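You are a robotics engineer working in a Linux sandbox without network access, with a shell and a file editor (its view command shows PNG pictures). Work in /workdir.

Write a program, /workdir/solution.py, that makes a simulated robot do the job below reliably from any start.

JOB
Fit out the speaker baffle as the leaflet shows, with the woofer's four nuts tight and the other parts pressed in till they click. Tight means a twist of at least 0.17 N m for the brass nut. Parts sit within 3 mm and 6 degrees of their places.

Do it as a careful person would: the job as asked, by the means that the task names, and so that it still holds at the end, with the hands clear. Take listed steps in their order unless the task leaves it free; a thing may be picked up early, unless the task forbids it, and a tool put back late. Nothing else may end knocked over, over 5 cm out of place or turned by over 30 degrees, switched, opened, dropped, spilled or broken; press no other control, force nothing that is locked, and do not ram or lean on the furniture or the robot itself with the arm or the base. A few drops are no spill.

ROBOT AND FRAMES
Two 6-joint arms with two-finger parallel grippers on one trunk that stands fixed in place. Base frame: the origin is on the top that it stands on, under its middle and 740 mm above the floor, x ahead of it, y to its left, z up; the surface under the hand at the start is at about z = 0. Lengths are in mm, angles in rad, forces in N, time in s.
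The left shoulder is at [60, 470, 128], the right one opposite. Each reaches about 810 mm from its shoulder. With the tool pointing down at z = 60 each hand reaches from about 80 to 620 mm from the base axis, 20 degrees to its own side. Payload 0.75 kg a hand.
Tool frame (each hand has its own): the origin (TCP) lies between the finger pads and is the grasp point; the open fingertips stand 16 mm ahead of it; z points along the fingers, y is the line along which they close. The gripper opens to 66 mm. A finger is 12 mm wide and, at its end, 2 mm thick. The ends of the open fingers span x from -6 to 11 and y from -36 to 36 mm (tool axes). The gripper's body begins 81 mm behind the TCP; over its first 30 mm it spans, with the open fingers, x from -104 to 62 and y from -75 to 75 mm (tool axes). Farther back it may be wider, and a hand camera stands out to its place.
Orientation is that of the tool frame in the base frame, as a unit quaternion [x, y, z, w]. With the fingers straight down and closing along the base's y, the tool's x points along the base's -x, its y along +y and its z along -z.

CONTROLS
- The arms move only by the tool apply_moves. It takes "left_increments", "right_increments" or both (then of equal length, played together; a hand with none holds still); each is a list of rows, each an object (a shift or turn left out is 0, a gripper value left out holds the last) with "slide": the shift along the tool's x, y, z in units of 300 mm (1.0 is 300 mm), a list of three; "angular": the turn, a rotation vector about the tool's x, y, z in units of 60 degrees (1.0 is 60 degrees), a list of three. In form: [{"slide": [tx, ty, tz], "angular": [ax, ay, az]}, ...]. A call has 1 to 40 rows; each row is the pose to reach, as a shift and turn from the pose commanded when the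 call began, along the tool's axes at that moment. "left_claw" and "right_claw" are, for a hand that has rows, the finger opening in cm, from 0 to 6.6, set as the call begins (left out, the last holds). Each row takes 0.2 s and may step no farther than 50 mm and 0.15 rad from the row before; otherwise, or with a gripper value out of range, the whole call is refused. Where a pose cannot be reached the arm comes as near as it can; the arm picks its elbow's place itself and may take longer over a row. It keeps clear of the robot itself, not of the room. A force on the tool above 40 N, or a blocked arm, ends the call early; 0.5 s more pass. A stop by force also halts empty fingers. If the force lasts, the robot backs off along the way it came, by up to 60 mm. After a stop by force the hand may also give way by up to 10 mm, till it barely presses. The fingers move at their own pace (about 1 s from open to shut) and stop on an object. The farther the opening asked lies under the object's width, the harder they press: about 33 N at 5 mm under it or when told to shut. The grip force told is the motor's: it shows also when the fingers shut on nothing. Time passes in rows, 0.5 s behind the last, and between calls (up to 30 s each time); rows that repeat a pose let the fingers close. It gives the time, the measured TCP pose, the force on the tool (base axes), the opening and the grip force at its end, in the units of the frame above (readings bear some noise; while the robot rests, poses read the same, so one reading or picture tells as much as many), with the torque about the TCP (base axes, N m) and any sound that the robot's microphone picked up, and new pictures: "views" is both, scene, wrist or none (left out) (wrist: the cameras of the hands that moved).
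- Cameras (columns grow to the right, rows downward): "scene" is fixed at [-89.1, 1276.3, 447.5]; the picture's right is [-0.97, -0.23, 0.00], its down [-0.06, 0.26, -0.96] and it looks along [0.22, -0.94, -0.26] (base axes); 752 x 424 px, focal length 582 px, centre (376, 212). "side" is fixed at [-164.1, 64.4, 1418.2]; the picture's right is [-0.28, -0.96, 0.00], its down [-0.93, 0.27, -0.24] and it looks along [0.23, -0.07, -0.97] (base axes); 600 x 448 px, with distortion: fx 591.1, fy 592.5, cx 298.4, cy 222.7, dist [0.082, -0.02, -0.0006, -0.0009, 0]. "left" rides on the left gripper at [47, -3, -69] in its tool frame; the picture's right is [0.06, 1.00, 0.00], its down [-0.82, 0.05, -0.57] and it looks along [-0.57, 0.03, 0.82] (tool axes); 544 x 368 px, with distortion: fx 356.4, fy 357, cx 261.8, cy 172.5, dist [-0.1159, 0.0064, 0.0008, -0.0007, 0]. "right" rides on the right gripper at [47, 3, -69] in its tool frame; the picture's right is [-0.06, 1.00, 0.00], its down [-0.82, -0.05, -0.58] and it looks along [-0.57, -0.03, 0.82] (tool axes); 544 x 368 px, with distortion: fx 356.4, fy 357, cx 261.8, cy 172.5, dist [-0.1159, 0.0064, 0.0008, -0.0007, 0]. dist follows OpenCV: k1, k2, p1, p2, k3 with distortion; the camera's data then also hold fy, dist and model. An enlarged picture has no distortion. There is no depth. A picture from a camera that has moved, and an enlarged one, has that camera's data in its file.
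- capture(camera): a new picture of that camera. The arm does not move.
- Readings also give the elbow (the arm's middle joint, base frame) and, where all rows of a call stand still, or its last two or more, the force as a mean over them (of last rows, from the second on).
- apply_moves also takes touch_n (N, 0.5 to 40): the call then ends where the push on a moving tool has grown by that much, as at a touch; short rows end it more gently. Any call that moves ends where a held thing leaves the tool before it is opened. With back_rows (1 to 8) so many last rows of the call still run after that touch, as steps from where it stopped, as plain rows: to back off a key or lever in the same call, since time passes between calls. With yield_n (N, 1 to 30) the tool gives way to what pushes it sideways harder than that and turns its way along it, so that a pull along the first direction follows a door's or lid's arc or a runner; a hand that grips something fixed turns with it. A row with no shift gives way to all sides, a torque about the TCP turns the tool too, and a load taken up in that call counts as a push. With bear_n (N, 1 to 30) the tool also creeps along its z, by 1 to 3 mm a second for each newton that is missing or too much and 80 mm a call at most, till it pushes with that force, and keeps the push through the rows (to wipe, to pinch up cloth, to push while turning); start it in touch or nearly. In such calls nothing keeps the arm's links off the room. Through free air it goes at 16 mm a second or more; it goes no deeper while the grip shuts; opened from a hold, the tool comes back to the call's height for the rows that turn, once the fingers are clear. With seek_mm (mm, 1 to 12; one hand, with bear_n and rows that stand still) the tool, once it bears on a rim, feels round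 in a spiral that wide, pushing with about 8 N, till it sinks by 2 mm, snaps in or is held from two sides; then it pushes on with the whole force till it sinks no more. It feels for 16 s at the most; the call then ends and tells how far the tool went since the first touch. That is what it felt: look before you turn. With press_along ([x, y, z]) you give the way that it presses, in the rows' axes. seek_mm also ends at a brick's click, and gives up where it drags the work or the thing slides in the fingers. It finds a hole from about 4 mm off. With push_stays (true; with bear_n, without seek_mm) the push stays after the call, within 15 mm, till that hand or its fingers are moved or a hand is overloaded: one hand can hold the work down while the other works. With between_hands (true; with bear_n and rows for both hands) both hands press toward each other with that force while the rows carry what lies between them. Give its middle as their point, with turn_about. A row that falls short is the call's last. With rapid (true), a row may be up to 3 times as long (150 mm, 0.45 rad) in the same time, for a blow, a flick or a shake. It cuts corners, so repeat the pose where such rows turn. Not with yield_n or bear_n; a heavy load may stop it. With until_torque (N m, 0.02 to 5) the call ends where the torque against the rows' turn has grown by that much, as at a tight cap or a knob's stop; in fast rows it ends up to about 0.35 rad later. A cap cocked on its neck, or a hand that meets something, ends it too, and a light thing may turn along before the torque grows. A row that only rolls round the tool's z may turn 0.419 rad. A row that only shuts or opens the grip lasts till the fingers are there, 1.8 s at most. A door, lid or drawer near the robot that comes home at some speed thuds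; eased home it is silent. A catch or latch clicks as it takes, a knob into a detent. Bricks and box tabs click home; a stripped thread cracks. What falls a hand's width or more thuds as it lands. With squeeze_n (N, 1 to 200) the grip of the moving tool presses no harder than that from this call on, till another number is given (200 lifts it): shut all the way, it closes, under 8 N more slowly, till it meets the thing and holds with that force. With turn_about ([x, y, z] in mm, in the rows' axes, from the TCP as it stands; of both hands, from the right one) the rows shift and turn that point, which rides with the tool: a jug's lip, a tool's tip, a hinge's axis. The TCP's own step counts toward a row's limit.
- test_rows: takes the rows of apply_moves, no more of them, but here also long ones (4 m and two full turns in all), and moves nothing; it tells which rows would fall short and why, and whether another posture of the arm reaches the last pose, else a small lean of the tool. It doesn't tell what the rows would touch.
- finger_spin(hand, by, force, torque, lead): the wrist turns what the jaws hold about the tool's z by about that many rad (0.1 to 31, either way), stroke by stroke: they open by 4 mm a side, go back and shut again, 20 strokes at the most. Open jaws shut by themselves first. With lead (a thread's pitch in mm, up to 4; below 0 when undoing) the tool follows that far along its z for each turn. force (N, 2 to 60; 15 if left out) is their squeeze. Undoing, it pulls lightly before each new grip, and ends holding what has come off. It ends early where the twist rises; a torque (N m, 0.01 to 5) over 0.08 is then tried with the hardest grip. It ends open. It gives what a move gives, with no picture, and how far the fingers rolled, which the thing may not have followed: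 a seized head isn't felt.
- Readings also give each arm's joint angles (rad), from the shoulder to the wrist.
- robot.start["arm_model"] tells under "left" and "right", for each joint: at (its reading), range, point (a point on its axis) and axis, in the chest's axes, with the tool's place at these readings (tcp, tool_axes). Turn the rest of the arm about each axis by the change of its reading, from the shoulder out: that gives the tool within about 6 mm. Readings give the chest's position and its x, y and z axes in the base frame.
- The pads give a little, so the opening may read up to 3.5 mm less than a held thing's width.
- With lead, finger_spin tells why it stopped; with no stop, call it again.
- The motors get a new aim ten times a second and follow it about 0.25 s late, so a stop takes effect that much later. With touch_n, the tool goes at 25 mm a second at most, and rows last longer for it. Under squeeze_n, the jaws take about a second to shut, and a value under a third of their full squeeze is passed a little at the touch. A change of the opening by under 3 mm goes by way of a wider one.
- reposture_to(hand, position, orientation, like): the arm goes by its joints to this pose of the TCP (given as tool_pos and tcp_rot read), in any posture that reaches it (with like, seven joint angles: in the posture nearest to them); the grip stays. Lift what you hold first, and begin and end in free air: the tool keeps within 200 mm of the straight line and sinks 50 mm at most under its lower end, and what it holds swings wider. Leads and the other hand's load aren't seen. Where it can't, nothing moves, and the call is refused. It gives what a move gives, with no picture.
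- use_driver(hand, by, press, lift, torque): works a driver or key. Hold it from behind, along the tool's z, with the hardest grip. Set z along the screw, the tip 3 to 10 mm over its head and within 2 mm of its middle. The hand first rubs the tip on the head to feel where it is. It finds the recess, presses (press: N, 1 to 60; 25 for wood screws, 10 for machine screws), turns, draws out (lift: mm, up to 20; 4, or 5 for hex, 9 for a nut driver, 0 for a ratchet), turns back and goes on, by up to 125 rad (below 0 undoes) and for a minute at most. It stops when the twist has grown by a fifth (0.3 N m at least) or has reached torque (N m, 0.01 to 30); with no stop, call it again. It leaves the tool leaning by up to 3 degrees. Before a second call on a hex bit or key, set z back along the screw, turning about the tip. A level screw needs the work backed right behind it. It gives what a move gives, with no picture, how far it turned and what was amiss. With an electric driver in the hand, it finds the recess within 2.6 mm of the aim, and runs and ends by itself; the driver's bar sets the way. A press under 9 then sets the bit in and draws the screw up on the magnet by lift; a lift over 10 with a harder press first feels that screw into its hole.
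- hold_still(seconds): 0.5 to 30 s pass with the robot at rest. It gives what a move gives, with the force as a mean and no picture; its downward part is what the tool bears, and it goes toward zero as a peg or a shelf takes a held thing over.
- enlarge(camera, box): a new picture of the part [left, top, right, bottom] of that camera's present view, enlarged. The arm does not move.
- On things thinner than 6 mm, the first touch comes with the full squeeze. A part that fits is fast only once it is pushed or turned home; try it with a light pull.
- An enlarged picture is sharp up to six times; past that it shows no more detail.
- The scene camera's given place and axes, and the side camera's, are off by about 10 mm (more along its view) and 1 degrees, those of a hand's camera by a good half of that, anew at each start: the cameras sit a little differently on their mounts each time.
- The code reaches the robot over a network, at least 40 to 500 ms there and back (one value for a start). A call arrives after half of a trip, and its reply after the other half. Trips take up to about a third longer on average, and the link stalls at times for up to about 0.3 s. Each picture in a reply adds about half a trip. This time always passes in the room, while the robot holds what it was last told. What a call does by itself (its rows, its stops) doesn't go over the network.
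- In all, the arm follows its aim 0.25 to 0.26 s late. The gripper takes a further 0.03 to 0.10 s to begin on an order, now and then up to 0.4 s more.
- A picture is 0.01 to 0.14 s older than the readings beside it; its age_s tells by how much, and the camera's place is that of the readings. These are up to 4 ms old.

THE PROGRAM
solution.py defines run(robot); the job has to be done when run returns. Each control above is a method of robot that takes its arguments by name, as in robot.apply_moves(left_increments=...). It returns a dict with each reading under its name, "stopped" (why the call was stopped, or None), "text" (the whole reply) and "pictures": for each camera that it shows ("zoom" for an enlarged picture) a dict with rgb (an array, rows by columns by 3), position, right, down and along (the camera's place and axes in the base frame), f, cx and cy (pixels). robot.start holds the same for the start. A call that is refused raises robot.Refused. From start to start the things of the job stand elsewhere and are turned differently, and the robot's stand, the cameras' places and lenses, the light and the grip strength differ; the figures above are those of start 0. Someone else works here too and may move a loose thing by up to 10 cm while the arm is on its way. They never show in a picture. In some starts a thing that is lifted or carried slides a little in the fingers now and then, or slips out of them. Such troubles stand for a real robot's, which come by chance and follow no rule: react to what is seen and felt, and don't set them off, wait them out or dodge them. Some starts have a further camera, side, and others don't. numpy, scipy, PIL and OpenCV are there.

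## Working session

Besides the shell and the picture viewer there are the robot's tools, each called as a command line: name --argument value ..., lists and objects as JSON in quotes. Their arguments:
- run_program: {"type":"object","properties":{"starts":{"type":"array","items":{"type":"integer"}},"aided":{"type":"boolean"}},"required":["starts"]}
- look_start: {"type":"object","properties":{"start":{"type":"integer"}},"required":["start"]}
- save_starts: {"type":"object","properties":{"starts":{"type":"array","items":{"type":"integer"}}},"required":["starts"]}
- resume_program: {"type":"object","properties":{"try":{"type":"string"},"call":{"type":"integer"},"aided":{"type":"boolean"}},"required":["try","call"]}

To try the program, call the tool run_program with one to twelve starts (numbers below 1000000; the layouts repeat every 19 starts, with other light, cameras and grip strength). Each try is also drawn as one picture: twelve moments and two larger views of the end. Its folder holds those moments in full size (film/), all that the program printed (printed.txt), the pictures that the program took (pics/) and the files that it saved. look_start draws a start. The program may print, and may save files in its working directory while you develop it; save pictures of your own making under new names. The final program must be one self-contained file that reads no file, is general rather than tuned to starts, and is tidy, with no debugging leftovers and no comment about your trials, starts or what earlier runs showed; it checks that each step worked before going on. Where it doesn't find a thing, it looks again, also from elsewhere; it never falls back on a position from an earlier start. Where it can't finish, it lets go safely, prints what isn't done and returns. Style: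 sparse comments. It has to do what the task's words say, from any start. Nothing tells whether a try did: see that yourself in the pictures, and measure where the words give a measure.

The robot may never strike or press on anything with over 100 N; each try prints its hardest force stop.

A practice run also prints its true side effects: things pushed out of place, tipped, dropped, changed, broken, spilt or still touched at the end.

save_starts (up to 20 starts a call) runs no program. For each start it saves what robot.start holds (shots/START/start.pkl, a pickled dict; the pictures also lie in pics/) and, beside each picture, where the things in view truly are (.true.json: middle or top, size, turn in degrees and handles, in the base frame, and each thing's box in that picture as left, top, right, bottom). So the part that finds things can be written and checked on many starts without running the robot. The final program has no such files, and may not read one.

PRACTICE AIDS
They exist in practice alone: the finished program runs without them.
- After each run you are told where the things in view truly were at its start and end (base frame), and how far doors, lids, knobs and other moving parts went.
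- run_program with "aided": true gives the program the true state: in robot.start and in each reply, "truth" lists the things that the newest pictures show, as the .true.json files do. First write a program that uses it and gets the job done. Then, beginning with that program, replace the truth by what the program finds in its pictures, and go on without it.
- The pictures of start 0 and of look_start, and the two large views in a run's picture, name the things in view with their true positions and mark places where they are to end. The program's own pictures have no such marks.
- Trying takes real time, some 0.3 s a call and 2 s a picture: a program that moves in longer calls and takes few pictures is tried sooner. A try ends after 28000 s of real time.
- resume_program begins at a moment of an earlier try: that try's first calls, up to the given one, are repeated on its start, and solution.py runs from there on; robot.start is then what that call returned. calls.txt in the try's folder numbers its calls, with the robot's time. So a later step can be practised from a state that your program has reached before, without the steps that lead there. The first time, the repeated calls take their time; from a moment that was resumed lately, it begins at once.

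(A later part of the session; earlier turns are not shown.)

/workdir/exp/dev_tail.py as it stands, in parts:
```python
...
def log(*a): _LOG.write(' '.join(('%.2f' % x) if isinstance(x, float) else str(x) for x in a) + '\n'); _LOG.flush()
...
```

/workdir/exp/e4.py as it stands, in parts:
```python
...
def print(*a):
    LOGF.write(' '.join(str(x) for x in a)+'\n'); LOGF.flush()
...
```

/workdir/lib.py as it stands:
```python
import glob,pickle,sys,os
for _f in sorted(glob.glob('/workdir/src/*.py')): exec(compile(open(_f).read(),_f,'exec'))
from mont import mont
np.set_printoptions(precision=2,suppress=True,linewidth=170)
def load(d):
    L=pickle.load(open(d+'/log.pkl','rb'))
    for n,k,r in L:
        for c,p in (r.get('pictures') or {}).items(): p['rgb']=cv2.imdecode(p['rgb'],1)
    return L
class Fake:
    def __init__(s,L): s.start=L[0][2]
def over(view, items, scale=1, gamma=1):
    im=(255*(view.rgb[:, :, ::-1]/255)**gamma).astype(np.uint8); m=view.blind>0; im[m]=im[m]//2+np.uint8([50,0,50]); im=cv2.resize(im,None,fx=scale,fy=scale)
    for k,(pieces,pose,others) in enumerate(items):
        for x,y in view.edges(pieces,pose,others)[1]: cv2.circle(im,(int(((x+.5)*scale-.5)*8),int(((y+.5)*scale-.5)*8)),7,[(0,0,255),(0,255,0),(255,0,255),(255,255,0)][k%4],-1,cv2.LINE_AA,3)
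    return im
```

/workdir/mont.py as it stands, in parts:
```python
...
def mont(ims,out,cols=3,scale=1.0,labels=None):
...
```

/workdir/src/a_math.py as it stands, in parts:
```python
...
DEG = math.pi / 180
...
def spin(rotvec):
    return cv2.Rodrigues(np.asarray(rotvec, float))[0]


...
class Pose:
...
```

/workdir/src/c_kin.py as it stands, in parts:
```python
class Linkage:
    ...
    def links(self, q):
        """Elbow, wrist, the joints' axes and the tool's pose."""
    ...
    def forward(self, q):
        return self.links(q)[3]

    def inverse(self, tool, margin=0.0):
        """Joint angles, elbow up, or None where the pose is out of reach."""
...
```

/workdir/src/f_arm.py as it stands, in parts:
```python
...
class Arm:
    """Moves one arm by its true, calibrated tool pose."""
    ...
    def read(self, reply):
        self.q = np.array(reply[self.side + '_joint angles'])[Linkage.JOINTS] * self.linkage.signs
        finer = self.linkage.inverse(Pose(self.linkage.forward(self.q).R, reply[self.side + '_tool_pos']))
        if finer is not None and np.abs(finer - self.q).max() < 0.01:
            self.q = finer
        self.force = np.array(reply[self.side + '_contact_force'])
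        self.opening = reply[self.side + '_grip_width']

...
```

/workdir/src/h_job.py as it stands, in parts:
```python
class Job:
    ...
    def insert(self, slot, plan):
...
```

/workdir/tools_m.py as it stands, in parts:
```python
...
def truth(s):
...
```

```bash
cd /workdir && cat mont.py; ls runs/009_start10/ runs/009_start15 | tr '\n' ' '; python3 - <<EOF
from lib import *
L=load('runs/009_start10')
for i in range(132,146):
    n,k,r=L[i]; print(i,n,r.get('right_tool_pos'),r.get('right_joint angles'),' | '.join(l for l in r.get('text','').split('\n') if not l.startswith(('left','right_','chest','time','truth')))[:420])
EOF
```

```text
import sys,cv2,numpy as np
def mont(ims,out,cols=3,scale=1.0,labels=None):
    ims=[cv2.imread(i) if isinstance(i,str) else i for i in ims]
    H=max(i.shape[0] for i in ims);W=max(i.shape[1] for i in ims)
    o=[]
    for k,i in enumerate(ims):
        c=np.zeros((H,W,3),np.uint8); c[:i.shape[0],:i.shape[1]]=i
        if scale!=1: c=cv2.resize(c,None,fx=scale,fy=scale,interpolation=cv2.INTER_AREA if scale<1 else cv2.INTER_CUBIC)
        if labels: cv2.putText(c,str(labels[k]),(3,14),0,0.45,(0,255,255),1)
        o.append(c)
    while len(o)%cols: o.append(np.zeros_like(o[0]))
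    cv2.imwrite(out,np.vstack([np.hstack(o[i:i+cols]) for i in range(0,len(o),cols)]))
if __name__=='__main__':
    f=sys.argv[4:]
    mont(f,sys.argv[1],int(sys.argv[2]),float(sys.argv[3]),[x.split('/')[-1][:-4] for x in f])
runs/009_start10/: calls.txt film film.png log.pkl o_053_seeport_tube.jpg o_057_seetweeter.jpg o_059_pretweeter.jpg o_067_hovertweeter.jpg o_069_hovertweeter.jpg o_084_hovertweeter.jpg o_086_seecrossover_board.jpg o_088_precrossover_board.jpg o_094_hovercrossover_board.jpg o_096_hovercrossover_board.jpg o_109_hovercrossover_board.jpg o_111_seelarge_coil.jpg o_113_prelarge_coil.jpg o_118_hoverlarge_coil.jpg o_120_hoverlarge_coil.jpg o_132_hoverlarge_coil.jpg o_134_seesmall_coil.jpg o_136_presmall_coil.jpg o_150_seeresistor.jpg o_152_preresistor.jpg o_158_hoverresistor.jpg o_160_hoverresistor.jpg o_172_hoverresistor.jpg o_174_seesmall_capacitor.jpg o_176_presmall_capacitor.jpg o_182_hoversmall_capacitor.jpg o_184_hoversmall_capacitor.jpg o_199_hoversmall_capacitor.jpg o_201_seelarge_capacitor.jpg o_203_prelarge_capacitor.jpg o_209_hoverlarge_capacitor.jpg o_211_hoverlarge_capacitor.jpg o_223_hoverlarge_capacitor.jpg out.txt pics printed.txt solution.py views.pkl  runs/009_start15: calls.txt film film.png log.pkl o_053_seeport_tube.jpg o_055_preport_tube.jpg o_061_hoverport_tube.jpg o_063_hoverport_tube.jpg o_074_hoverport_tube.jpg o_076_seetweeter.jpg o_078_pretweeter.jpg o_083_hovertweeter.jpg o_085_hovertweeter.jpg o_099_hovertweeter.jpg o_101_seecrossover_board.jpg o_103_precrossover_board.jpg o_109_hovercrossover_board.jpg o_111_hovercrossover_board.jpg o_126_hovercrossover_board.jpg o_128_seelarge_coil.jpg o_130_prelarge_coil.jpg o_137_hoverlarge_coil.jpg o_139_hoverlarge_coil.jpg o_151_hoverlarge_coil.jpg o_153_seesmall_coil.jpg o_155_presmall_coil.jpg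 o_160_hoversmall_coil.jpg o_162_hoversmall_coil.jpg o_176_hoversmall_coil.jpg o_178_seeresistor.jpg o_180_preresistor.jpg o_184_seesmall_capacitor.jpg o_188_seelarge_capacitor.jpg o_190_prelarge_capacitor.jpg o_195_hoverlarge_capacitor.jpg o_197_hoverlarge_capacitor.jpg o_212_hoverlarge_capacitor.jpg out.txt pics printed.txt solution.py views.pkl 132 apply_moves [96.3, -568.3, 109.1] [-1.286, -0.639, 0.0, 2.553, 0.037, 1.464, 0.012] right hand out of reach, approached as far as the arm can: row 34 (row 34: the arm would meet the robot's body; short by 12.0 mm and 0.017 rad) | right joints allow a turn about the tool's z of: [2.967, -2.967] | stops so far: 1, the hardest at 41 N
133 enlarge None None 2.01 times; it has an f, cx and cy of its own
134 apply_moves [95.9, -568.5, 108.5] [-1.286, -0.639, 0.0, 2.555, 0.037, 1.461, 0.012] right hand out of reach, approached as far as the arm can: row 1 (row 1: the arm would meet the robot's body; short by 17.0 mm and 0.035 rad) | right joints allow a turn about the tool's z of: [2.967, -2.967] | stops so far: 1, the hardest at 41 N
135 enlarge None None 2.68 times; it has an f, cx and cy of its own
136 apply_moves [95.9, -568.3, 108.3] [-1.286, -0.641, 0.0, 2.557, 0.035, 1.461, 0.012] right hand out of reach, approached as far as the arm can: row 1 (row 1: the arm would meet the robot's body; short by 6.0 mm and 0.017 rad) | right joints allow a turn about the tool's z of: [2.967, -2.967] | stops so far: 1, the hardest at 41 N
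137 apply_moves [96.0, -568.7, 108.0] [-1.286, -0.641, 0.0, 2.557, 0.035, 1.457, 0.012] right hand out of reach, approached as far as the arm can: row 1 (row 1: the arm would meet the robot's body; short by 7.0 mm and 0.017 rad) | right joints allow a turn about the tool's z of: [2.967, -2.967] | stops so far: 1, the hardest at 41 N
138 apply_moves [96.2, -568.7, 107.9] [-1.286, -0.641, 0.0, 2.559, 0.035, 1.457, 0.012] right hand out of reach, approached as far as the arm can: row 1 (row 1: the arm would meet the robot's body; short by 8.0 mm and 0.017 rad) | right joints allow a turn about the tool's z of: [2.967, -2.967] | stops so far: 1, the hardest at 41 N
139 apply_moves [96.2, -568.5, 107.8] [-1.286, -0.641, 0.0, 2.559, 0.035, 1.457, 0.012] right hand out of reach, approached as far as the arm can: row 1 (row 1: the arm would meet the robot's body; short by 7.0 mm and 0.017 rad) | right joints allow a turn about the tool's z of: [2.967, -2.967] | stops so far: 1, the hardest at 41 N
140 apply_moves [96.1, -568.3, 107.6] [-1.286, -0.641, 0.0, 2.559, 0.035, 1.456, 0.012] right hand out of reach, approached as far as the arm can: row 1 (row 1: the arm would meet the robot's body; short by 6.0 mm and 0.017 rad) | right joints allow a turn about the tool's z of: [2.967, -2.967] | stops so far: 1, the hardest at 41 N
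141 apply_moves [96.1, -568.2, 107.5] [-1.286, -0.641, 0.0, 2.56, 0.035, 1.456, 0.012] right hand out of reach, approached as far as the arm can: row 1 (row 1: the arm would meet the robot's body; short by 8.0 mm and 0.017 rad) | right joints allow a turn about the tool's z of: [2.967, -2.967] | stops so far: 1, the hardest at 41 N
142 apply_moves [96.1, -568.2, 107.3] [-1.286, -0.641, 0.0, 2.56, 0.035, 1.456, 0.012] right hand out of reach, approached as far as the arm can: row 1 (row 1: the arm would meet the robot's body; short by 8.0 mm and 0.017 rad) | right joints allow a turn about the tool's z of: [2.967, -2.967] | stops so far: 1, the hardest at 41 N
143 apply_moves [96.0, -568.1, 107.2] [-1.286, -0.641, 0.0, 2.56, 0.035, 1.456, 0.012] right hand out of reach, approached as far as the arm can: row 1 (row 1: the arm would meet the robot's body; short by 8.0 mm and 0.017 rad) | right joints allow a turn about the tool's z of: [2.967, -2.967] | stops so far: 1, the hardest at 41 N
144 apply_moves [96.0, -568.0, 107.1] [-1.286, -0.641, 0.0, 2.56, 0.035, 1.456, 0.012] right hand out of reach, approached as far as the arm can: row 1 (row 1: the arm would meet the robot's body; short by 7.0 mm and 0.017 rad) | right joints allow a turn about the tool's z of: [2.967, -2.967] | stops so far: 1, the hardest at 41 N
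145 apply_moves [95.5, -568.1, 107.2] [-1.293, -0.641, 0.0, 2.562, 0.037, 1.456, 0.005] right joints allow a turn about the tool's z of: [2.967, -2.967] | stops so far: 1, the hardest at 41 N
```

```bash
cd /workdir && a=runs/009_start10; b=runs/009_start15; python3 mont.py tmp/m.jpg 3 0.9 $a/o_053*.jpg $a/o_150*.jpg $a/o_152*.jpg $a/o_160*.jpg $a/o_172*.jpg $a/o_223*.jpg $b/o_178*.jpg $b/o_184*.jpg $b/o_111*.jpg $b/o_126*.jpg $b/o_139*.jpg $b/o_151*.jpg
```

```text
(no output)
```

View /workdir/tmp/m.jpg

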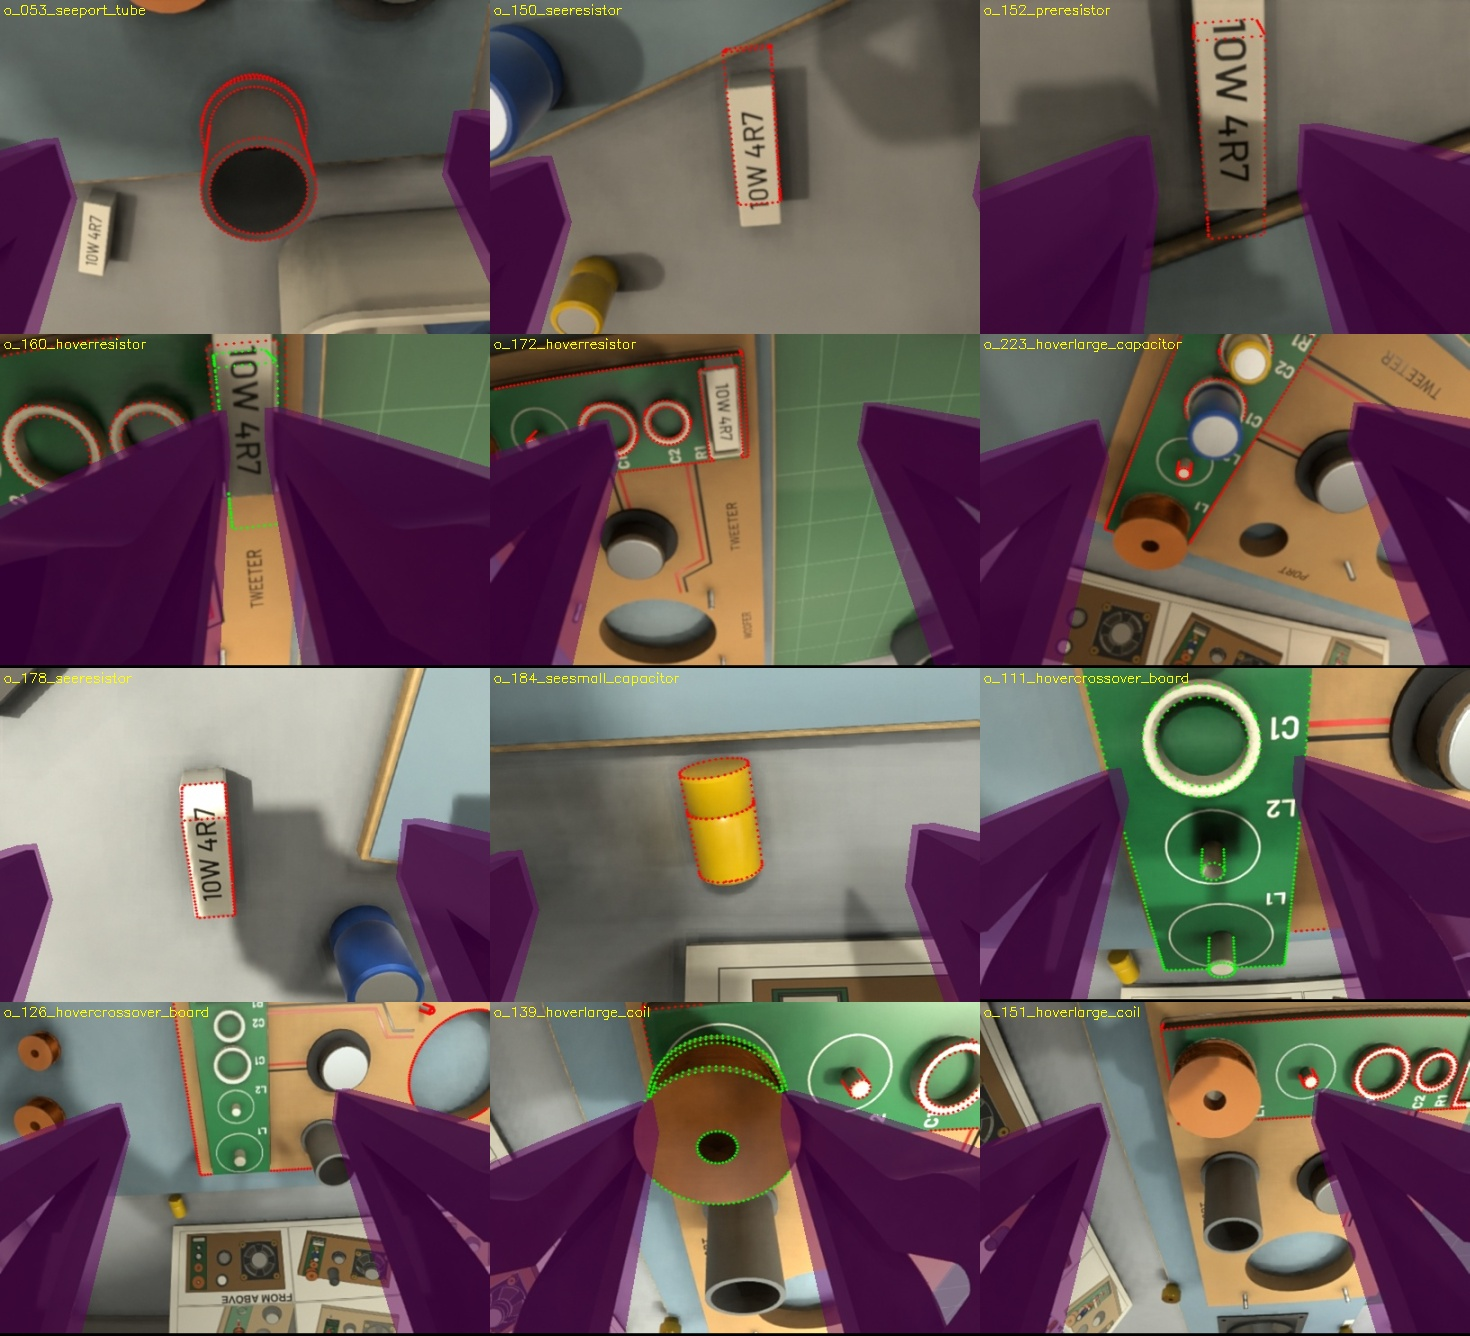

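```bash
cd /workdir && python3 - <<EOF
from lib import *
L=load('runs/009_start10')
ims=[(i,list(r['pictures'].values())[0]['rgb'][:,:,::-1]) for i,(n,k,r) in enumerate(L[:52]) if n=='capture']
ims=ims[:8]+ims[12:20]
mont([x[1] for x in ims],'tmp/m.jpg',4,0.75,[x[0] for x in ims])
EOF
```

```text
(no output)
```

View /workdir/tmp/m.jpg

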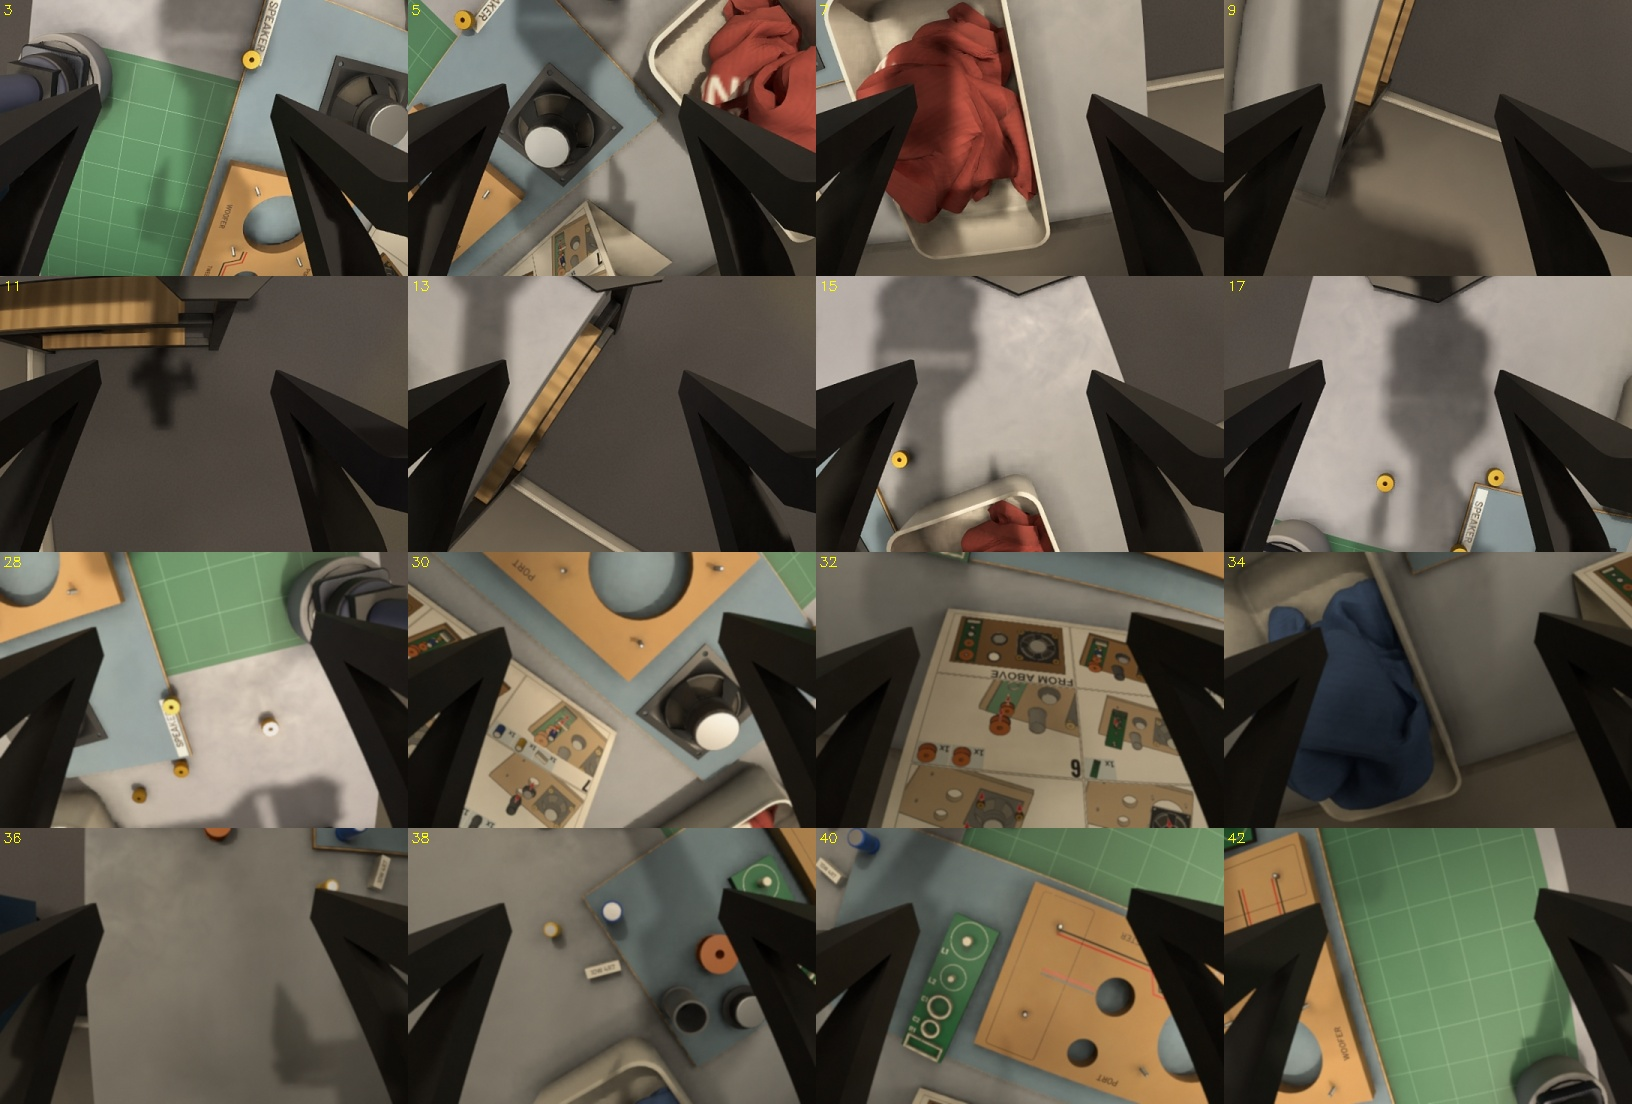

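```bash
cd /workdir && grep -l test_rows exp/*.py runs/*/solution.py | head; grep -h -A1 test_rows runs/*/calls.txt | head -5; cat tools_m.py; python3 - <<EOF
import tools_m,numpy as np
for s in range(19):
    T=tools_m.truth(s); T=T if isinstance(T,list) else list(T.values())
    b=[t for t in T if t['name']=='speaker baffle'][0]
    print(s,b['centre'],b['yaw'],[(t['name'],t['centre'],t['tilt']) for t in T if t.get('tilt',0)>2 and 'leaflet' not in t['name'] and 'shirt' not in t['name']])
print([t for t in T if t['name'] in('resistor','crossover board','brass nut','speaker leaflet','laundry tub')])
EOF
```

```text
exp/e1.py
runs/004_start0/solution.py
45 49.7 s test_rows
46 49.8 s test_rows
import pickle,json,glob,cv2,numpy as np
def truth(s):
    out={}
    for c in ['side','scene','left','right']:
        try: t=json.load(open(f'shots/{s}/pics/000_{c}.true.json'))
        except: continue
        for th in t['things']:
            out[(th['name'],tuple(th['centre']))]=th
    return list(out.values())
0 [315.0, 80.0, 29.0] -90.0 [('brass nut', [196.0, 457.0, 10.0], 10)]
1 [315.0, 30.0, 29.0] -90.0 [('brass nut', [477.0, 150.0, 11.0], 90), ('brass nut', [196.0, 389.0, 10.0], 9), ('resistor', [182.0, -324.0, 6.0], 90)]
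2 [265.0, 30.0, 29.0] -90.0 [('large coil', [238.0, -364.0, 16.0], 16), ('large capacitor', [435.0, -135.0, 11.0], 90), ('resistor', [163.0, -369.0, 6.0], 90)]
3 [265.0, 180.0, 29.0] -90.0 []
4 [315.0, 180.0, 29.0] -90.0 []
5 [315.0, 80.0, 29.0] -90.0 [('port tube', [118.0, -317.0, 19.0], 94)]
6 [315.0, 80.0, 29.0] -90.0 []
7 [315.0, -20.0, 29.0] -90.0 [('brass nut', [313.0, 389.0, 9.0], 180), ('port tube', [223.0, -478.0, 18.0], 92), ('small coil', [286.0, -414.0, 13.0], 20)]
8 [315.0, 180.0, 29.0] -90.0 [('small coil', [462.0, 87.0, 15.0], 30)]
9 [385.0, -238.0, 29.0] -91.0 []
10 [315.0, -220.0, 29.0] -90.0 []
11 [315.0, 80.0, 29.0] -90.0 [('small capacitor', [183.0, -275.0, 8.0], 90)]
12 [265.0, -170.0, 29.0] -90.0 []
13 [315.0, -220.0, 29.0] -90.0 []
14 [315.0, -20.0, 29.0] -90.0 [('resistor', [231.0, -404.0, 15.0], 30)]
15 [315.0, -220.0, 29.0] -90.0 [('tweeter', [462.0, -331.0, 23.0], 27), ('small capacitor', [474.0, -417.0, 8.0], 90)]
16 [315.0, 180.0, 29.0] -90.0 [('tweeter', [463.0, 66.0, 23.0], 25), ('large capacitor', [262.0, -225.0, 11.0], 90)]
17 [315.0, -220.0, 29.0] -90.0 [('small capacitor', [185.0, -542.0, 8.0], 90)]
18 [265.0, 230.0, 29.0] -90.0 [('port tube', [173.0, -232.0, 18.0], 92)]
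[{'name': 'brass nut', 'centre': [124.0, 600.0, 9.0], 'size': [22.0, 22.0, 17.0], 'yaw': -128.0, 'tilt': 0, 'foot_top_z': [0.0, 17.0]}, {'name': 'brass nut', 'centre': [248.0, 633.0, 9.0], 'size': [22.0, 22.0, 17.0], 'yaw': -77.0, 'tilt': 0, 'foot_top_z': [0.0, 17.0]}, {'name': 'brass nut', 'centre': [317.0, 596.0, 18.0], 'size': [22.0, 22.0, 17.0], 'yaw': -172.0, 'tilt': 0, 'foot_top_z': [9.0, 26.0]}, {'name': 'brass nut', 'centre': [48.0, 644.0, 9.0], 'size': [22.0, 22.0, 17.0], 'yaw': 10.0, 'tilt': 0, 'foot_top_z': [0.0, 17.0]}, {'name': 'crossover board', 'centre': [292.0, 10.0, 22.0], 'size': [54.0, 174.0, 26.0], 'yaw': -90.0, 'tilt': 0, 'foot_top_z': [9.0, 35.0]}, {'name': 'resistor', 'centre': [108.0, 275.0, 8.0], 'size': [40.0, 12.0, 15.0], 'yaw': -71.0, 'tilt': 0, 'foot_top_z': [0.0, 15.0]}, {'name': 'laundry tub', 'centre': [485.0, -263.0, 40.0], 'size': [175.0, 330.0, 80.0], 'yaw': -90.0, 'tilt': 0, 'foot_top_z': [0.0, 80.0], 'box': [399, -40, 556, 312]}]
```

```bash
cd /workdir && grep -n test_rows -B3 -A3 exp/e1.py | cut -c1-260; ls runs/004_start0; grep -n -i -A3 "test\|short" runs/004_start0/printed.txt | cut -c1-400 | head -30; python3 - <<EOF
import pickle
try:
    L=pickle.load(open('runs/004_start0/log.pkl','rb'))
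    for x in L:
        if x[0]=='test_rows': print(x[1],{k:v for k,v in x[2].items() if k!='pictures'})
except Exception as e: print(e)
EOF
```

```text
13-    h='left'
14-    for p,y,t in (([330,330,260],0,30),([230,330,260],0,30),([300,200,200],0,30),([260,382,80],0,0)):
15-        r=b.go(h,p,down(y,t),views='wrist'); b.show(h,'go %s'%p)
16:    r=b.call('test_rows',left_increments=b.rows('left',[100,400,20],down(0),step=500,ang=5)); print(r['text'])
17:    r=b.call('test_rows',left_increments=b.rows('left',[300,-300,20],down(0),step=5000,ang=5)); print(r['text'])
18-    print([round(l[2].get('wall',0),2) for l in b.log])
calls.txt
film
film.png
log.pkl
pics
printed.txt
solution.py
66:left hand would fall short: row 1 (row 1: the arm would meet the robot's body; short by 91.0 mm and 0.017 rad; no clear posture reaches the last pose from here)
67:left hand would fall short: row 1 (row 1: the arm would meet the other arm; short by 407.0 mm and 0.017 rad; no clear posture reaches the last pose from here)
68-[0, 2.58, 0.87, 0.68, 0.78, 0.94, 0.79, 1.16, 0.59, 0.8, 0.67, 0.65, 0.62, 0.62, 1.04, 0.87, 0.71, 0.61, 0.59, 0.61, 0.62, 1.02, 0.77, 0.81, 0.68, 0.6, 0.64, 0.63, 1.3, 0.71, 0.65, 1.4, 1.73, 1.62, 1.71, 2.38, 2.57, 2.9, 2.39, 2.74, 3.58, 2.4, 2.21, 2.48, 2.52, 0.3, 0.41]
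{'left_increments': [{'slide': [np.float64(0.5382868082490982), np.float64(0.08230637407586278), np.float64(0.1951557086770985)], 'angular': [np.float64(-0.005729430898934577), np.float64(-0.015278482397158868), np.float64(0.003819620599289717)]}]} {'stopped': None, 'text': "left hand would fall short: row 1 (row 1: the arm would meet the robot's body; short by 91.0 mm and 0.017 rad; no clear posture reaches the last pose from here)", 'left hand would fall short': "row 1 (row 1: the arm would meet the robot's body; short by 91.0 mm and 0.017 rad; no clear posture reaches the last pose from here)", 'truth': [{'name': 'speaker baffle', 'centre': [315.0, 80.0, 29.0], 'size': [320.0, 190.0, 40.0], 'yaw': -90.0, 'tilt': 0, 'foot_top_z': [9.0, 49.0]}, {'name': 'woofer', 'centre': [375.0, 345.0, 38.0], 'size': [124.0, 124.0, 58.0], 'yaw': -86.0, 'tilt': 0, 'foot_top_z': [9.0, 67.0]}, {'name': 'brass nut', 'centre': [196.0, 457.0, 10.0], 'size': [22.0, 22.0, 17.0], 'yaw': -167.0, 'tilt': 10, 'foot_top_z': [-1.0, 20.0]}, {'name': 'brass nut', 'centre': [141.0, 351.0, 9.0], 'size': [22.0, 22.0, 17.0], 'yaw': 54.0, 'tilt': 0, 'foot_top_z': [0.0, 17.0]}, {'name': 'brass nut', 'centre': [258.0, 485.0, 9.0], 'size': [22.0, 22.0, 17.0], 'yaw': -165.0, 'tilt': 0, 'foot_top_z': [0.0, 17.0]}, {'name': 'brass nut', 'centre': [260.0, 382.0, 18.0], 'size': [22.0, 22.0, 17.0], 'yaw': -78.0, 'tilt': 0, 'foot_top_z': [9.0, 26.0]}, {'name': 'tweeter', 'centre': [121.0, -329.0, 16.0], 'size': [52.0, 52.0, 31.0], 'yaw': -14.0, 'tilt': 0, 'foot_top_z': [0.0, 31.0]}, {'name': 'port tube', 'centre': [314.0, -362.0, 33.0], 'size': [40.0, 38.0, 66.0], 'yaw': -6.0, 'tilt': 0, 'foot_top_z': [0.0, 66.0]}, {'name': 'crossover board', 'centre': [342.0, -140.0, 22.0], 'size': [54.0, 174.0, 26.0], 'yaw': -90.0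, 'tilt': 0, 'foot_top_z': [9.0, 35.0]}, {'name': 'large coil', 'centre': [342.0, -210.0, 20.0], 'size': [42.0, 42.0, 22.0], 'yaw': -90.0, 'tilt': 0, 'foot_top_z': [9.0, 31.0]}, {'name': 'small coil', 'centre': [250.0, -274.0, 18.0], 'size': [30.0, 30.0, 18.0], 'yaw': -165.0, 'tilt': 0, 'foot_top_z': [9.0, 27.0]}, {'name': 'large capacitor', 'centre': [357.0, -285.0, 26.0], 'size': [22.0, 22.0, 34.0], 'yaw': 50.0, 'tilt': 0, 'foot_top_z': [9.0, 43.0]}, {'name': 'small capacitor', 'centre': [439.0, -3.0, 22.0], 'size': [16.0, 16.0, 26.0], 'yaw': 18.0, 'tilt': 0, 'foot_top_z': [9.0, 35.0]}, {'name': 'resistor', 'centre': [136.0, -248.0, 8.0], 'size': [40.0, 12.0, 15.0], 'yaw': 1.0, 'tilt': 0, 'foot_top_z': [0.0, 15.0]}, {'name': 'speaker board', 'centre': [330.0, 80.0, 5.0], 'size': [760.0, 250.0, 9.0], 'yaw': -90.0, 'tilt': 0, 'foot_top_z': [0.0, 9.0]}, {'name': 'speaker leaflet', 'centre': [580.0, 50.0, 133.0], 'size': [420.0, 193.0, 265.0], 'yaw': -93.0, 'tilt': 0, 'foot_top_z': [0.0, 265.0]}], 'state': {'left_tool_pos': [262.5, 376.3, 76.1], 'left_tcp_rot': [-0.002, 1.0, -0.003, -0.008], 'left_contact_force': [5.0, -2.0, 0.0], 'left_moment': [0.04, 0.12, 0.04], 'left_grip_width': 66.0, 'left_finger_force': 0.0, 'left_joint angles': [0.424, -0.295, 0.0, 2.416, 0.014, 1.033, 0.419], 'left_elbow': [31.9, 481.5, 431.5], 'right_tool_pos': [279.6, -1.0, 154.4], 'right_tcp_rot': [-0.5, 0.866, 0.002, 0.002], 'right_contact_force': [0.0, -0.2, 0.5], 'right_moment': [-0.06, 0.07, -0.02], 'right_grip_width': 66.2, 'right_finger_force': 0.0, 'right_joint angles': [1.133, 0.593, 0.0, 0.942, 0.002, 1.602, 0.084], 'right_elbow': [151.7, -273.6, 344.2], 'left_mean force': [0.5, -0.28, 0.59], 'right_mean force': [-0.72, -0.67, -1.55]}, 'wall': 0.2979884147644043}
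{'left_increments': [{'slide': [np.float64(-0.11906857538636191), np.float64(-2.25366475614711), np.float64(0.1985714456653504)], 'angular': [np.float64(-0.005729430898934577), np.float64(-0.015278482397158868), np.float64(0.003819620599289717)]}]} {'stopped': None, 'text': 'left hand would fall short: row 1 (row 1: the arm would meet the other arm; short by 407.0 mm and 0.017 rad; no clear posture reaches the last pose from here)', 'left hand would fall short': 'row 1 (row 1: the arm would meet the other arm; short by 407.0 mm and 0.017 rad; no clear posture reaches the last pose from here)', 'truth': [{'name': 'speaker baffle', 'centre': [315.0, 80.0, 29.0], 'size': [320.0, 190.0, 40.0], 'yaw': -90.0, 'tilt': 0, 'foot_top_z': [9.0, 49.0]}, {'name': 'woofer', 'centre': [375.0, 345.0, 38.0], 'size': [124.0, 124.0, 58.0], 'yaw': -86.0, 'tilt': 0, 'foot_top_z': [9.0, 67.0]}, {'name': 'brass nut', 'centre': [196.0, 457.0, 10.0], 'size': [22.0, 22.0, 17.0], 'yaw': -167.0, 'tilt': 10, 'foot_top_z': [-1.0, 20.0]}, {'name': 'brass nut', 'centre': [141.0, 351.0, 9.0], 'size': [22.0, 22.0, 17.0], 'yaw': 54.0, 'tilt': 0, 'foot_top_z': [0.0, 17.0]}, {'name': 'brass nut', 'centre': [258.0, 485.0, 9.0], 'size': [22.0, 22.0, 17.0], 'yaw': -165.0, 'tilt': 0, 'foot_top_z': [0.0, 17.0]}, {'name': 'brass nut', 'centre': [260.0, 382.0, 18.0], 'size': [22.0, 22.0, 17.0], 'yaw': -78.0, 'tilt': 0, 'foot_top_z': [9.0, 26.0]}, {'name': 'tweeter', 'centre': [121.0, -329.0, 16.0], 'size': [52.0, 52.0, 31.0], 'yaw': -14.0, 'tilt': 0, 'foot_top_z': [0.0, 31.0]}, {'name': 'port tube', 'centre': [314.0, -362.0, 33.0], 'size': [40.0, 38.0, 66.0], 'yaw': -6.0, 'tilt': 0, 'foot_top_z': [0.0, 66.0]}, {'name': 'crossover board', 'centre': [342.0, -140.0, 22.0], 'size': [54.0, 174.0, 26.0], 'yaw': -90.0, 'tilt':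 0, 'foot_top_z': [9.0, 35.0]}, {'name': 'large coil', 'centre': [342.0, -210.0, 20.0], 'size': [42.0, 42.0, 22.0], 'yaw': -90.0, 'tilt': 0, 'foot_top_z': [9.0, 31.0]}, {'name': 'small coil', 'centre': [250.0, -274.0, 18.0], 'size': [30.0, 30.0, 18.0], 'yaw': -165.0, 'tilt': 0, 'foot_top_z': [9.0, 27.0]}, {'name': 'large capacitor', 'centre': [357.0, -285.0, 26.0], 'size': [22.0, 22.0, 34.0], 'yaw': 50.0, 'tilt': 0, 'foot_top_z': [9.0, 43.0]}, {'name': 'small capacitor', 'centre': [439.0, -3.0, 22.0], 'size': [16.0, 16.0, 26.0], 'yaw': 18.0, 'tilt': 0, 'foot_top_z': [9.0, 35.0]}, {'name': 'resistor', 'centre': [136.0, -248.0, 8.0], 'size': [40.0, 12.0, 15.0], 'yaw': 1.0, 'tilt': 0, 'foot_top_z': [0.0, 15.0]}, {'name': 'speaker board', 'centre': [330.0, 80.0, 5.0], 'size': [760.0, 250.0, 9.0], 'yaw': -90.0, 'tilt': 0, 'foot_top_z': [0.0, 9.0]}, {'name': 'speaker leaflet', 'centre': [580.0, 50.0, 133.0], 'size': [420.0, 193.0, 265.0], 'yaw': -93.0, 'tilt': 0, 'foot_top_z': [0.0, 265.0]}], 'state': {'left_tool_pos': [262.5, 376.3, 76.1], 'left_tcp_rot': [-0.002, 1.0, -0.003, -0.008], 'left_contact_force': [5.0, -2.0, 0.0], 'left_moment': [0.04, 0.12, 0.04], 'left_grip_width': 66.0, 'left_finger_force': 0.0, 'left_joint angles': [0.424, -0.295, 0.0, 2.416, 0.014, 1.033, 0.419], 'left_elbow': [31.9, 481.5, 431.5], 'right_tool_pos': [279.6, -1.0, 154.4], 'right_tcp_rot': [-0.5, 0.866, 0.002, 0.002], 'right_contact_force': [0.0, -0.2, 0.5], 'right_moment': [-0.06, 0.07, -0.02], 'right_grip_width': 66.2, 'right_finger_force': 0.0, 'right_joint angles': [1.133, 0.593, 0.0, 0.942, 0.002, 1.602, 0.084], 'right_elbow': [151.7, -273.6, 344.2], 'left_mean force': [0.5, -0.28, 0.59], 'right_mean force': [-0.72, -0.67, -1.55]}, 'wall': 0.4062976837158203}
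```

```bash
cd /workdir && cat > tmp/k.py <<'EOF'
import sys; sys.path.insert(0,'/workdir')
from lib import *
for d in ('009_start10','009_start12','009_start15','009_start3'):
    L=load('runs/'+d); F=Fake(L)
    for side in ('left','right'):
        a=Arm(F,side); cmd=a.linkage.forward(a.q); X=[];Y=[]
        for n,k,r in L[1:]:
            if n!='apply_moves' or side+'_increments' not in k: continue
            row=k[side+'_increments'][-1]; cmd=cmd@Pose(spin(np.array(row['angular'])*60*DEG),np.array(row['slide'])*300)
            a.read(r)
            if r['stopped'] or 'bear_n' in k or 'out of reach' in r['text']: cmd=a.linkage.forward(a.q); ok=r['stopped'] is not None; bad=not ok; continue
            qc=a.linkage.inverse(cmd)
            if qc is None: continue
            el,wr,ax,T=a.linkage.links(a.q); P=[a.linkage.shoulder]*2+[el,wr,wr,wr]
            f=np.array(r[side+'_contact_force']); m=np.array(r[side+'_moment'])
            X.append(qc-a.q); Y.append([ax[i]@(np.cross(T.p-P[i],f)/1000+m) for i in range(6)])
            if len(X)>45: break
        X=np.array(X);Y=np.array(Y)
        print(d,side,len(X))
        print('  k',np.array([-np.polyfit(X[:,i],Y[:,i],1)[0] for i in range(6)]),'c',np.array([np.polyfit(X[:,i],Y[:,i],1)[1] for i in range(6)]),'corr',np.array([np.corrcoef(X[:,i],Y[:,i])[0,1] for i in range(6)]))
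        print('  lag mrad 10/90%',np.percentile(X,10,0)*1e3,np.percentile(X,90,0)*1e3,'tau',np.percentile(Y,10,0),np.percentile(Y,90,0))
EOF
python3 tmp/k.py
```

```text
009_start10 left 13
  k [-3.88  2.29 75.17  0.49  7.65  1.47] c [-0.05  0.09 -0.51 -0.05 -0.08  0.01] corr [ 0.11 -0.06 -0.43 -0.05 -0.03 -0.53]
  lag mrad 10/90% [ -5.31 -36.47 -12.33 -23.38  -4.17  -8.39] [ 9.45  6.87  6.84  7.73  6.81 11.42] tau [-0.31 -0.43 -1.77 -0.14 -1.38 -0.02] [0.17 0.62 1.77 0.12 1.27 0.04]
009_start10 right 46
  k [ 17.8   26.22 102.67  -1.18 -22.62   0.29] c [ 0.02 -0.05 -0.23 -0.    0.01 -0.01] corr [-0.38 -0.5  -0.76  0.09  0.18 -0.09]
  lag mrad 10/90% [ -7.7  -29.87 -16.24  -9.1   -8.35  -6.88] [ 4.92 11.94  8.28 11.2   5.22  8.75] tau [-0.2  -0.61 -1.74 -0.16 -0.99 -0.03] [0.26 1.12 1.79 0.11 0.88 0.02]
009_start12 left 46
  k [ 3.59 13.45  5.09  1.18  7.27  1.09] c [-0.02 -0.32 -0.29 -0.02 -0.15  0.01] corr [-0.08 -0.19 -0.05 -0.12 -0.12 -0.28]
  lag mrad 10/90% [ -4.09 -73.65 -32.04 -20.11  -7.15  -0.26] [ 9.44  0.27  4.8   7.11 45.58 16.97] tau [-0.3  -1.31 -1.87 -0.16 -1.62 -0.04] [0.3  1.88 2.22 0.15 1.08 0.03]
009_start12 right 46
  k [17.65 19.71 55.16 -1.05  8.94  0.17] c [ 0.12 -0.32 -0.18  0.04 -0.18 -0.  ] corr [-0.25 -0.38 -0.36  0.05 -0.07 -0.06]
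  lag mrad 10/90% [ -3.77 -36.11  -7.2   -1.39  -9.14 -16.87] [ 4.02 -0.23 11.11 15.85  5.31  6.21] tau [-0.23 -0.97 -1.56 -0.13 -1.02 -0.04] [0.57 0.72 1.32 0.29 0.72 0.03]
009_start15 left 13
  k [  2.25 -11.18  45.99   3.17 -61.8   -0.3 ] c [-0.01  0.45 -0.63 -0.1  -0.42  0.  ] corr [-0.03  0.31 -0.62 -0.37  0.43  0.11]
  lag mrad 10/90% [ -7.97 -41.58 -13.69 -23.5   -7.19  -5.97] [10.13 -1.68  9.65  6.79  9.9  13.5 ] tau [-0.33 -0.28 -1.96 -0.24 -1.67 -0.02] [0.11 0.93 2.15 0.04 1.42 0.02]
009_start15 right 46
  k [19.07 39.49 40.54  1.38 11.44  1.61] c [ 0.07 -1.3  -0.43  0.04  0.24  0.01] corr [-0.34 -0.41 -0.34 -0.07 -0.25 -0.29]
  lag mrad 10/90% [ -7.02 -55.4  -28.16  -9.49  -7.82  -7.52] [ 3.91  6.14 10.6  10.24 32.06  7.73] tau [-0.18 -1.3  -1.68 -0.1  -0.91 -0.02] [0.39 1.23 1.71 0.23 1.   0.04]
009_start3 left 13
  k [  8.01  -3.85 113.59   0.54 -55.35   0.72] c [-0.04  0.28 -0.47  0.03 -0.29 -0.01] corr [-0.32  0.16 -0.63 -0.03  0.28 -0.2 ]
  lag mrad 10/90% [ -8.15 -30.85 -11.09 -12.76  -2.36 -10.44] [11.1  10.04  5.86 11.23  6.29 11.18] tau [-0.27 -0.2  -1.59 -0.18 -1.3  -0.04] [0.14 0.59 1.77 0.24 1.18 0.03]
009_start3 right 5
  k [136.08 111.21 -11.27  26.69 264.75   2.18] c [ 0.87 -1.49 -0.66 -0.01  1.44  0.01] corr [-0.95 -0.58  0.03 -0.89 -0.84 -0.32]
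  lag mrad 10/90% [-35.42 -17.47 -13.43 -29.7    2.64   0.7 ] [13.34  9.56 -2.88  5.93  9.48 13.62] tau [-0.11 -3.44 -2.82 -0.03 -1.31 -0.04] [5.62 0.97 1.55 0.82 0.82 0.04]
```

```bash
cd /workdir && cat > tmp/k2.py <<'EOF'
import sys; sys.path.insert(0,'/workdir')
from lib import *
L=load('runs/'+sys.argv[1]); side=sys.argv[2]; t0,t1=map(float,sys.argv[3:5]); a=Arm(Fake(L),side)
for i,(n,k,r) in enumerate(L[1:],1):
    if n!='apply_moves' or side+'_increments' not in k: continue
    q0=a.q.copy(); T0=a.linkage.forward(q0); row=k[side+'_increments'][-1]; a.read(r)
    qc=a.linkage.inverse(T0@Pose(spin(np.array(row['angular'])*60*DEG),np.array(row['slide'])*300))
    if t0<r['time']<t1: print(i,r['time'],len(k[side+'_increments']),'cmd',np.round((qc-q0)*1e3).astype(int),'got',np.round((a.q-q0)*1e3).astype(int),np.array(r[side+'_tool_pos']),np.array(r[side+'_contact_force']))
print(a.q)
EOF
python3 tmp/k2.py 009_start12 left 284 312; python3 tmp/k2.py 009_start10 right 298 311
```

```text
142 287.5 18 cmd [   81   848 -1562    -1   718   571] got [   78   894 -1650    -2   767   566] [318.5 -40.9  91.4] [ 3.9 -6.   0.4]
144 289.4 4 cmd [   0  -45  159   15 -128    2] got [   2  -27  158    7 -133   10] [320.4 -38.5  59.7] [  4.5 -12.1  -0.5]
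146 291.2 3 cmd [ -5  -4 -43   2  37 -13] got [ -1  -4 -36   7  36  -8] [321.1 -38.3  73. ] [-0.8  0.8 -3. ]
147 292.2 2 cmd [  0   0  27  -9 -19   8] got [ -1  -6  28  -5 -18   0] [319.2 -37.6  67.9] [  5.4 -11.   -0.1]
148 293.3 2 cmd [  6  33 -32   0  17   1] got [ 1 -5  5  0 -6  0] [320.  -37.8  69.1] [ 1.  -1.7 -0.2]
149 294.4 2 cmd [  0  10 -21   0  14   1] got [  2   7 -51  -2  30   2] [322.4 -40.3  80.1] [-4.1  6.6 -0.7]
150 295.6 3 cmd [ -6   3  45   4 -25  -6] got [ -3  11  32   0 -19  -2] [319.4 -38.3  64. ] [ 2.  -4.2  2.4]
151 297.0 4 cmd [  0 -37  33   2 -33   0] got [ -1 -13  45   4 -42  -1] [319.9 -38.2  57.7] [  6.5 -12.8   2.2]
152 298.3 3 cmd [  7  29  14  -4 -15   6] got [  1  -7  13  -2 -11   0] [320.1 -38.1  57.6] [ 2.4 -5.9 10.9]
154 300.4 6 cmd [   0    0    0    0    0 2329] got [   4    7   -4   -2   20 2322] [319.9 -34.1  54.9] [-9.5 16.6  2.3]
155 305.3 16 cmd [    0     0     0     0     0 -5592] got [    0    -2    13     4   -26 -5570] [321.9 -36.   51.9] [ 3.1 -4.1  1.5]
156 309.8 18 cmd [   0    0    0    0    0 5578] got [   0   -4   18   -2  -12 5554] [321.  -35.3  49.1] [ 3.3 -8.4  7.3]
[ 0.03 -0.26  1.84 -0.02  1.92  0.03]
156 298.6 16 cmd [1061 -251   19  239  283  598] got [1072 -262   -1  206  294  623] [ 242.7 -336.8  100.1] [ 0.3 -0.8  3. ]
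158 300.7 5 cmd [-36  85  24  47 -56 -57] got [-38  83  25  42 -56 -56] [ 242.7 -338.1   74.7] [0.1 1.1 3.3]
160 302.3 2 cmd [ 24  28 -32 -14  26  32] got [ 17  22 -14 -19  17  33] [ 242.8 -337.3   73.4] [-1.3 -6.   5.2]
161 303.4 2 cmd [  0   7   0  15 -11 -14] got [ 2  5 -2  7  1 -9] [ 242.1 -335.7   72.8] [-2.3 -4.8  8. ]
162 305.5 7 cmd [ -5  25  35   3 -46   0] got [  0  15  11  14 -35  -2] [ 242.5 -332.6   66.3] [-2.4  0.7 34. ]
163 307.0 4 cmd [ 0  2  1 -4 -3  5] got [ 0 -1  1  0 -2 -2] [ 242.6 -332.5   66.3] [-6.  -2.9 39.5]
164 310.1 12 cmd [0 0 0 0 0 0] got [-5  1 -2 -2 12 -1] [ 242.1 -334.6   66.8] [-0.4 -0.2 10. ]
[-0.01 -0.27  1.83  0.01  1.94 -0.01]
```

```bash
cd /workdir && a=runs/009_start12; b=runs/009_start15; c=runs/009_start10; ls $a | tr '\n' ' '; python3 mont.py tmp/m.jpg 3 0.9 $a/o_06*hoverwoofer*.jpg $b/o_109*.jpg $c/o_094*.jpg $c/o_096*.jpg $a/o_14*hover*.jpg; python3 - <<EOF
import tools_m
for s in (0,3,9,12,18):
    print(s,[(t['name'],t['centre'],t['size'],t['foot_top_z']) for t in tools_m.truth(s) if any(w in t['name'] for w in('tub','shirt','speaker board')) and 'port' not in t['name']])
EOF
```

```text
calls.txt film film.png log.pkl o_054_seewoofer.jpg o_056_prewoofer.jpg o_061_hoverwoofer.jpg o_063_hoverwoofer.jpg o_076_hoverwoofer.jpg o_079_seebrass_nut.jpg o_081_prebrass_nut.jpg o_087_hoverbrass_nut.jpg o_089_hoverbrass_nut.jpg o_097_spin.jpg o_099_spin.jpg o_102_spin.jpg o_105_spin.jpg o_108_spin.jpg o_111_spin.jpg o_114_spin.jpg o_117_spin.jpg o_120_spin.jpg o_121_spin.jpg o_124_spin.jpg o_127_spin.jpg o_132_hoverbrass_nut.jpg o_135_seebrass_nut.jpg o_137_prebrass_nut.jpg o_144_hoverbrass_nut.jpg o_146_hoverbrass_nut.jpg o_154_spin.jpg o_160_spin.jpg o_162_spin.jpg o_165_spin.jpg o_170_hoverbrass_nut.jpg o_172_seebrass_nut.jpg o_174_prebrass_nut.jpg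 o_187_seebrass_nut.jpg o_189_prebrass_nut.jpg o_194_hoverbrass_nut.jpg o_196_hoverbrass_nut.jpg o_204_spin.jpg o_216_spin.jpg o_218_spin.jpg o_221_spin.jpg o_226_hoverbrass_nut.jpg o_229_seebrass_nut.jpg o_231_prebrass_nut.jpg o_245_seebrass_nut.jpg o_247_prebrass_nut.jpg o_252_hoverbrass_nut.jpg o_254_hoverbrass_nut.jpg o_260_spin.jpg o_276_spin.jpg o_278_spin.jpg o_281_spin.jpg o_284_spin.jpg o_287_spin.jpg o_292_hoverbrass_nut.jpg out.txt pics printed.txt solution.py views.pkl 0 [('speaker board', [330.0, 80.0, 5.0], [760.0, 250.0, 9.0], [0.0, 9.0])]
3 [('speaker board', [280.0, 180.0, 5.0], [760.0, 250.0, 9.0], [0.0, 9.0])]Traceback (most recent call last):
  File "<stdin>", line 3, in <module>
KeyError: 'size'
```

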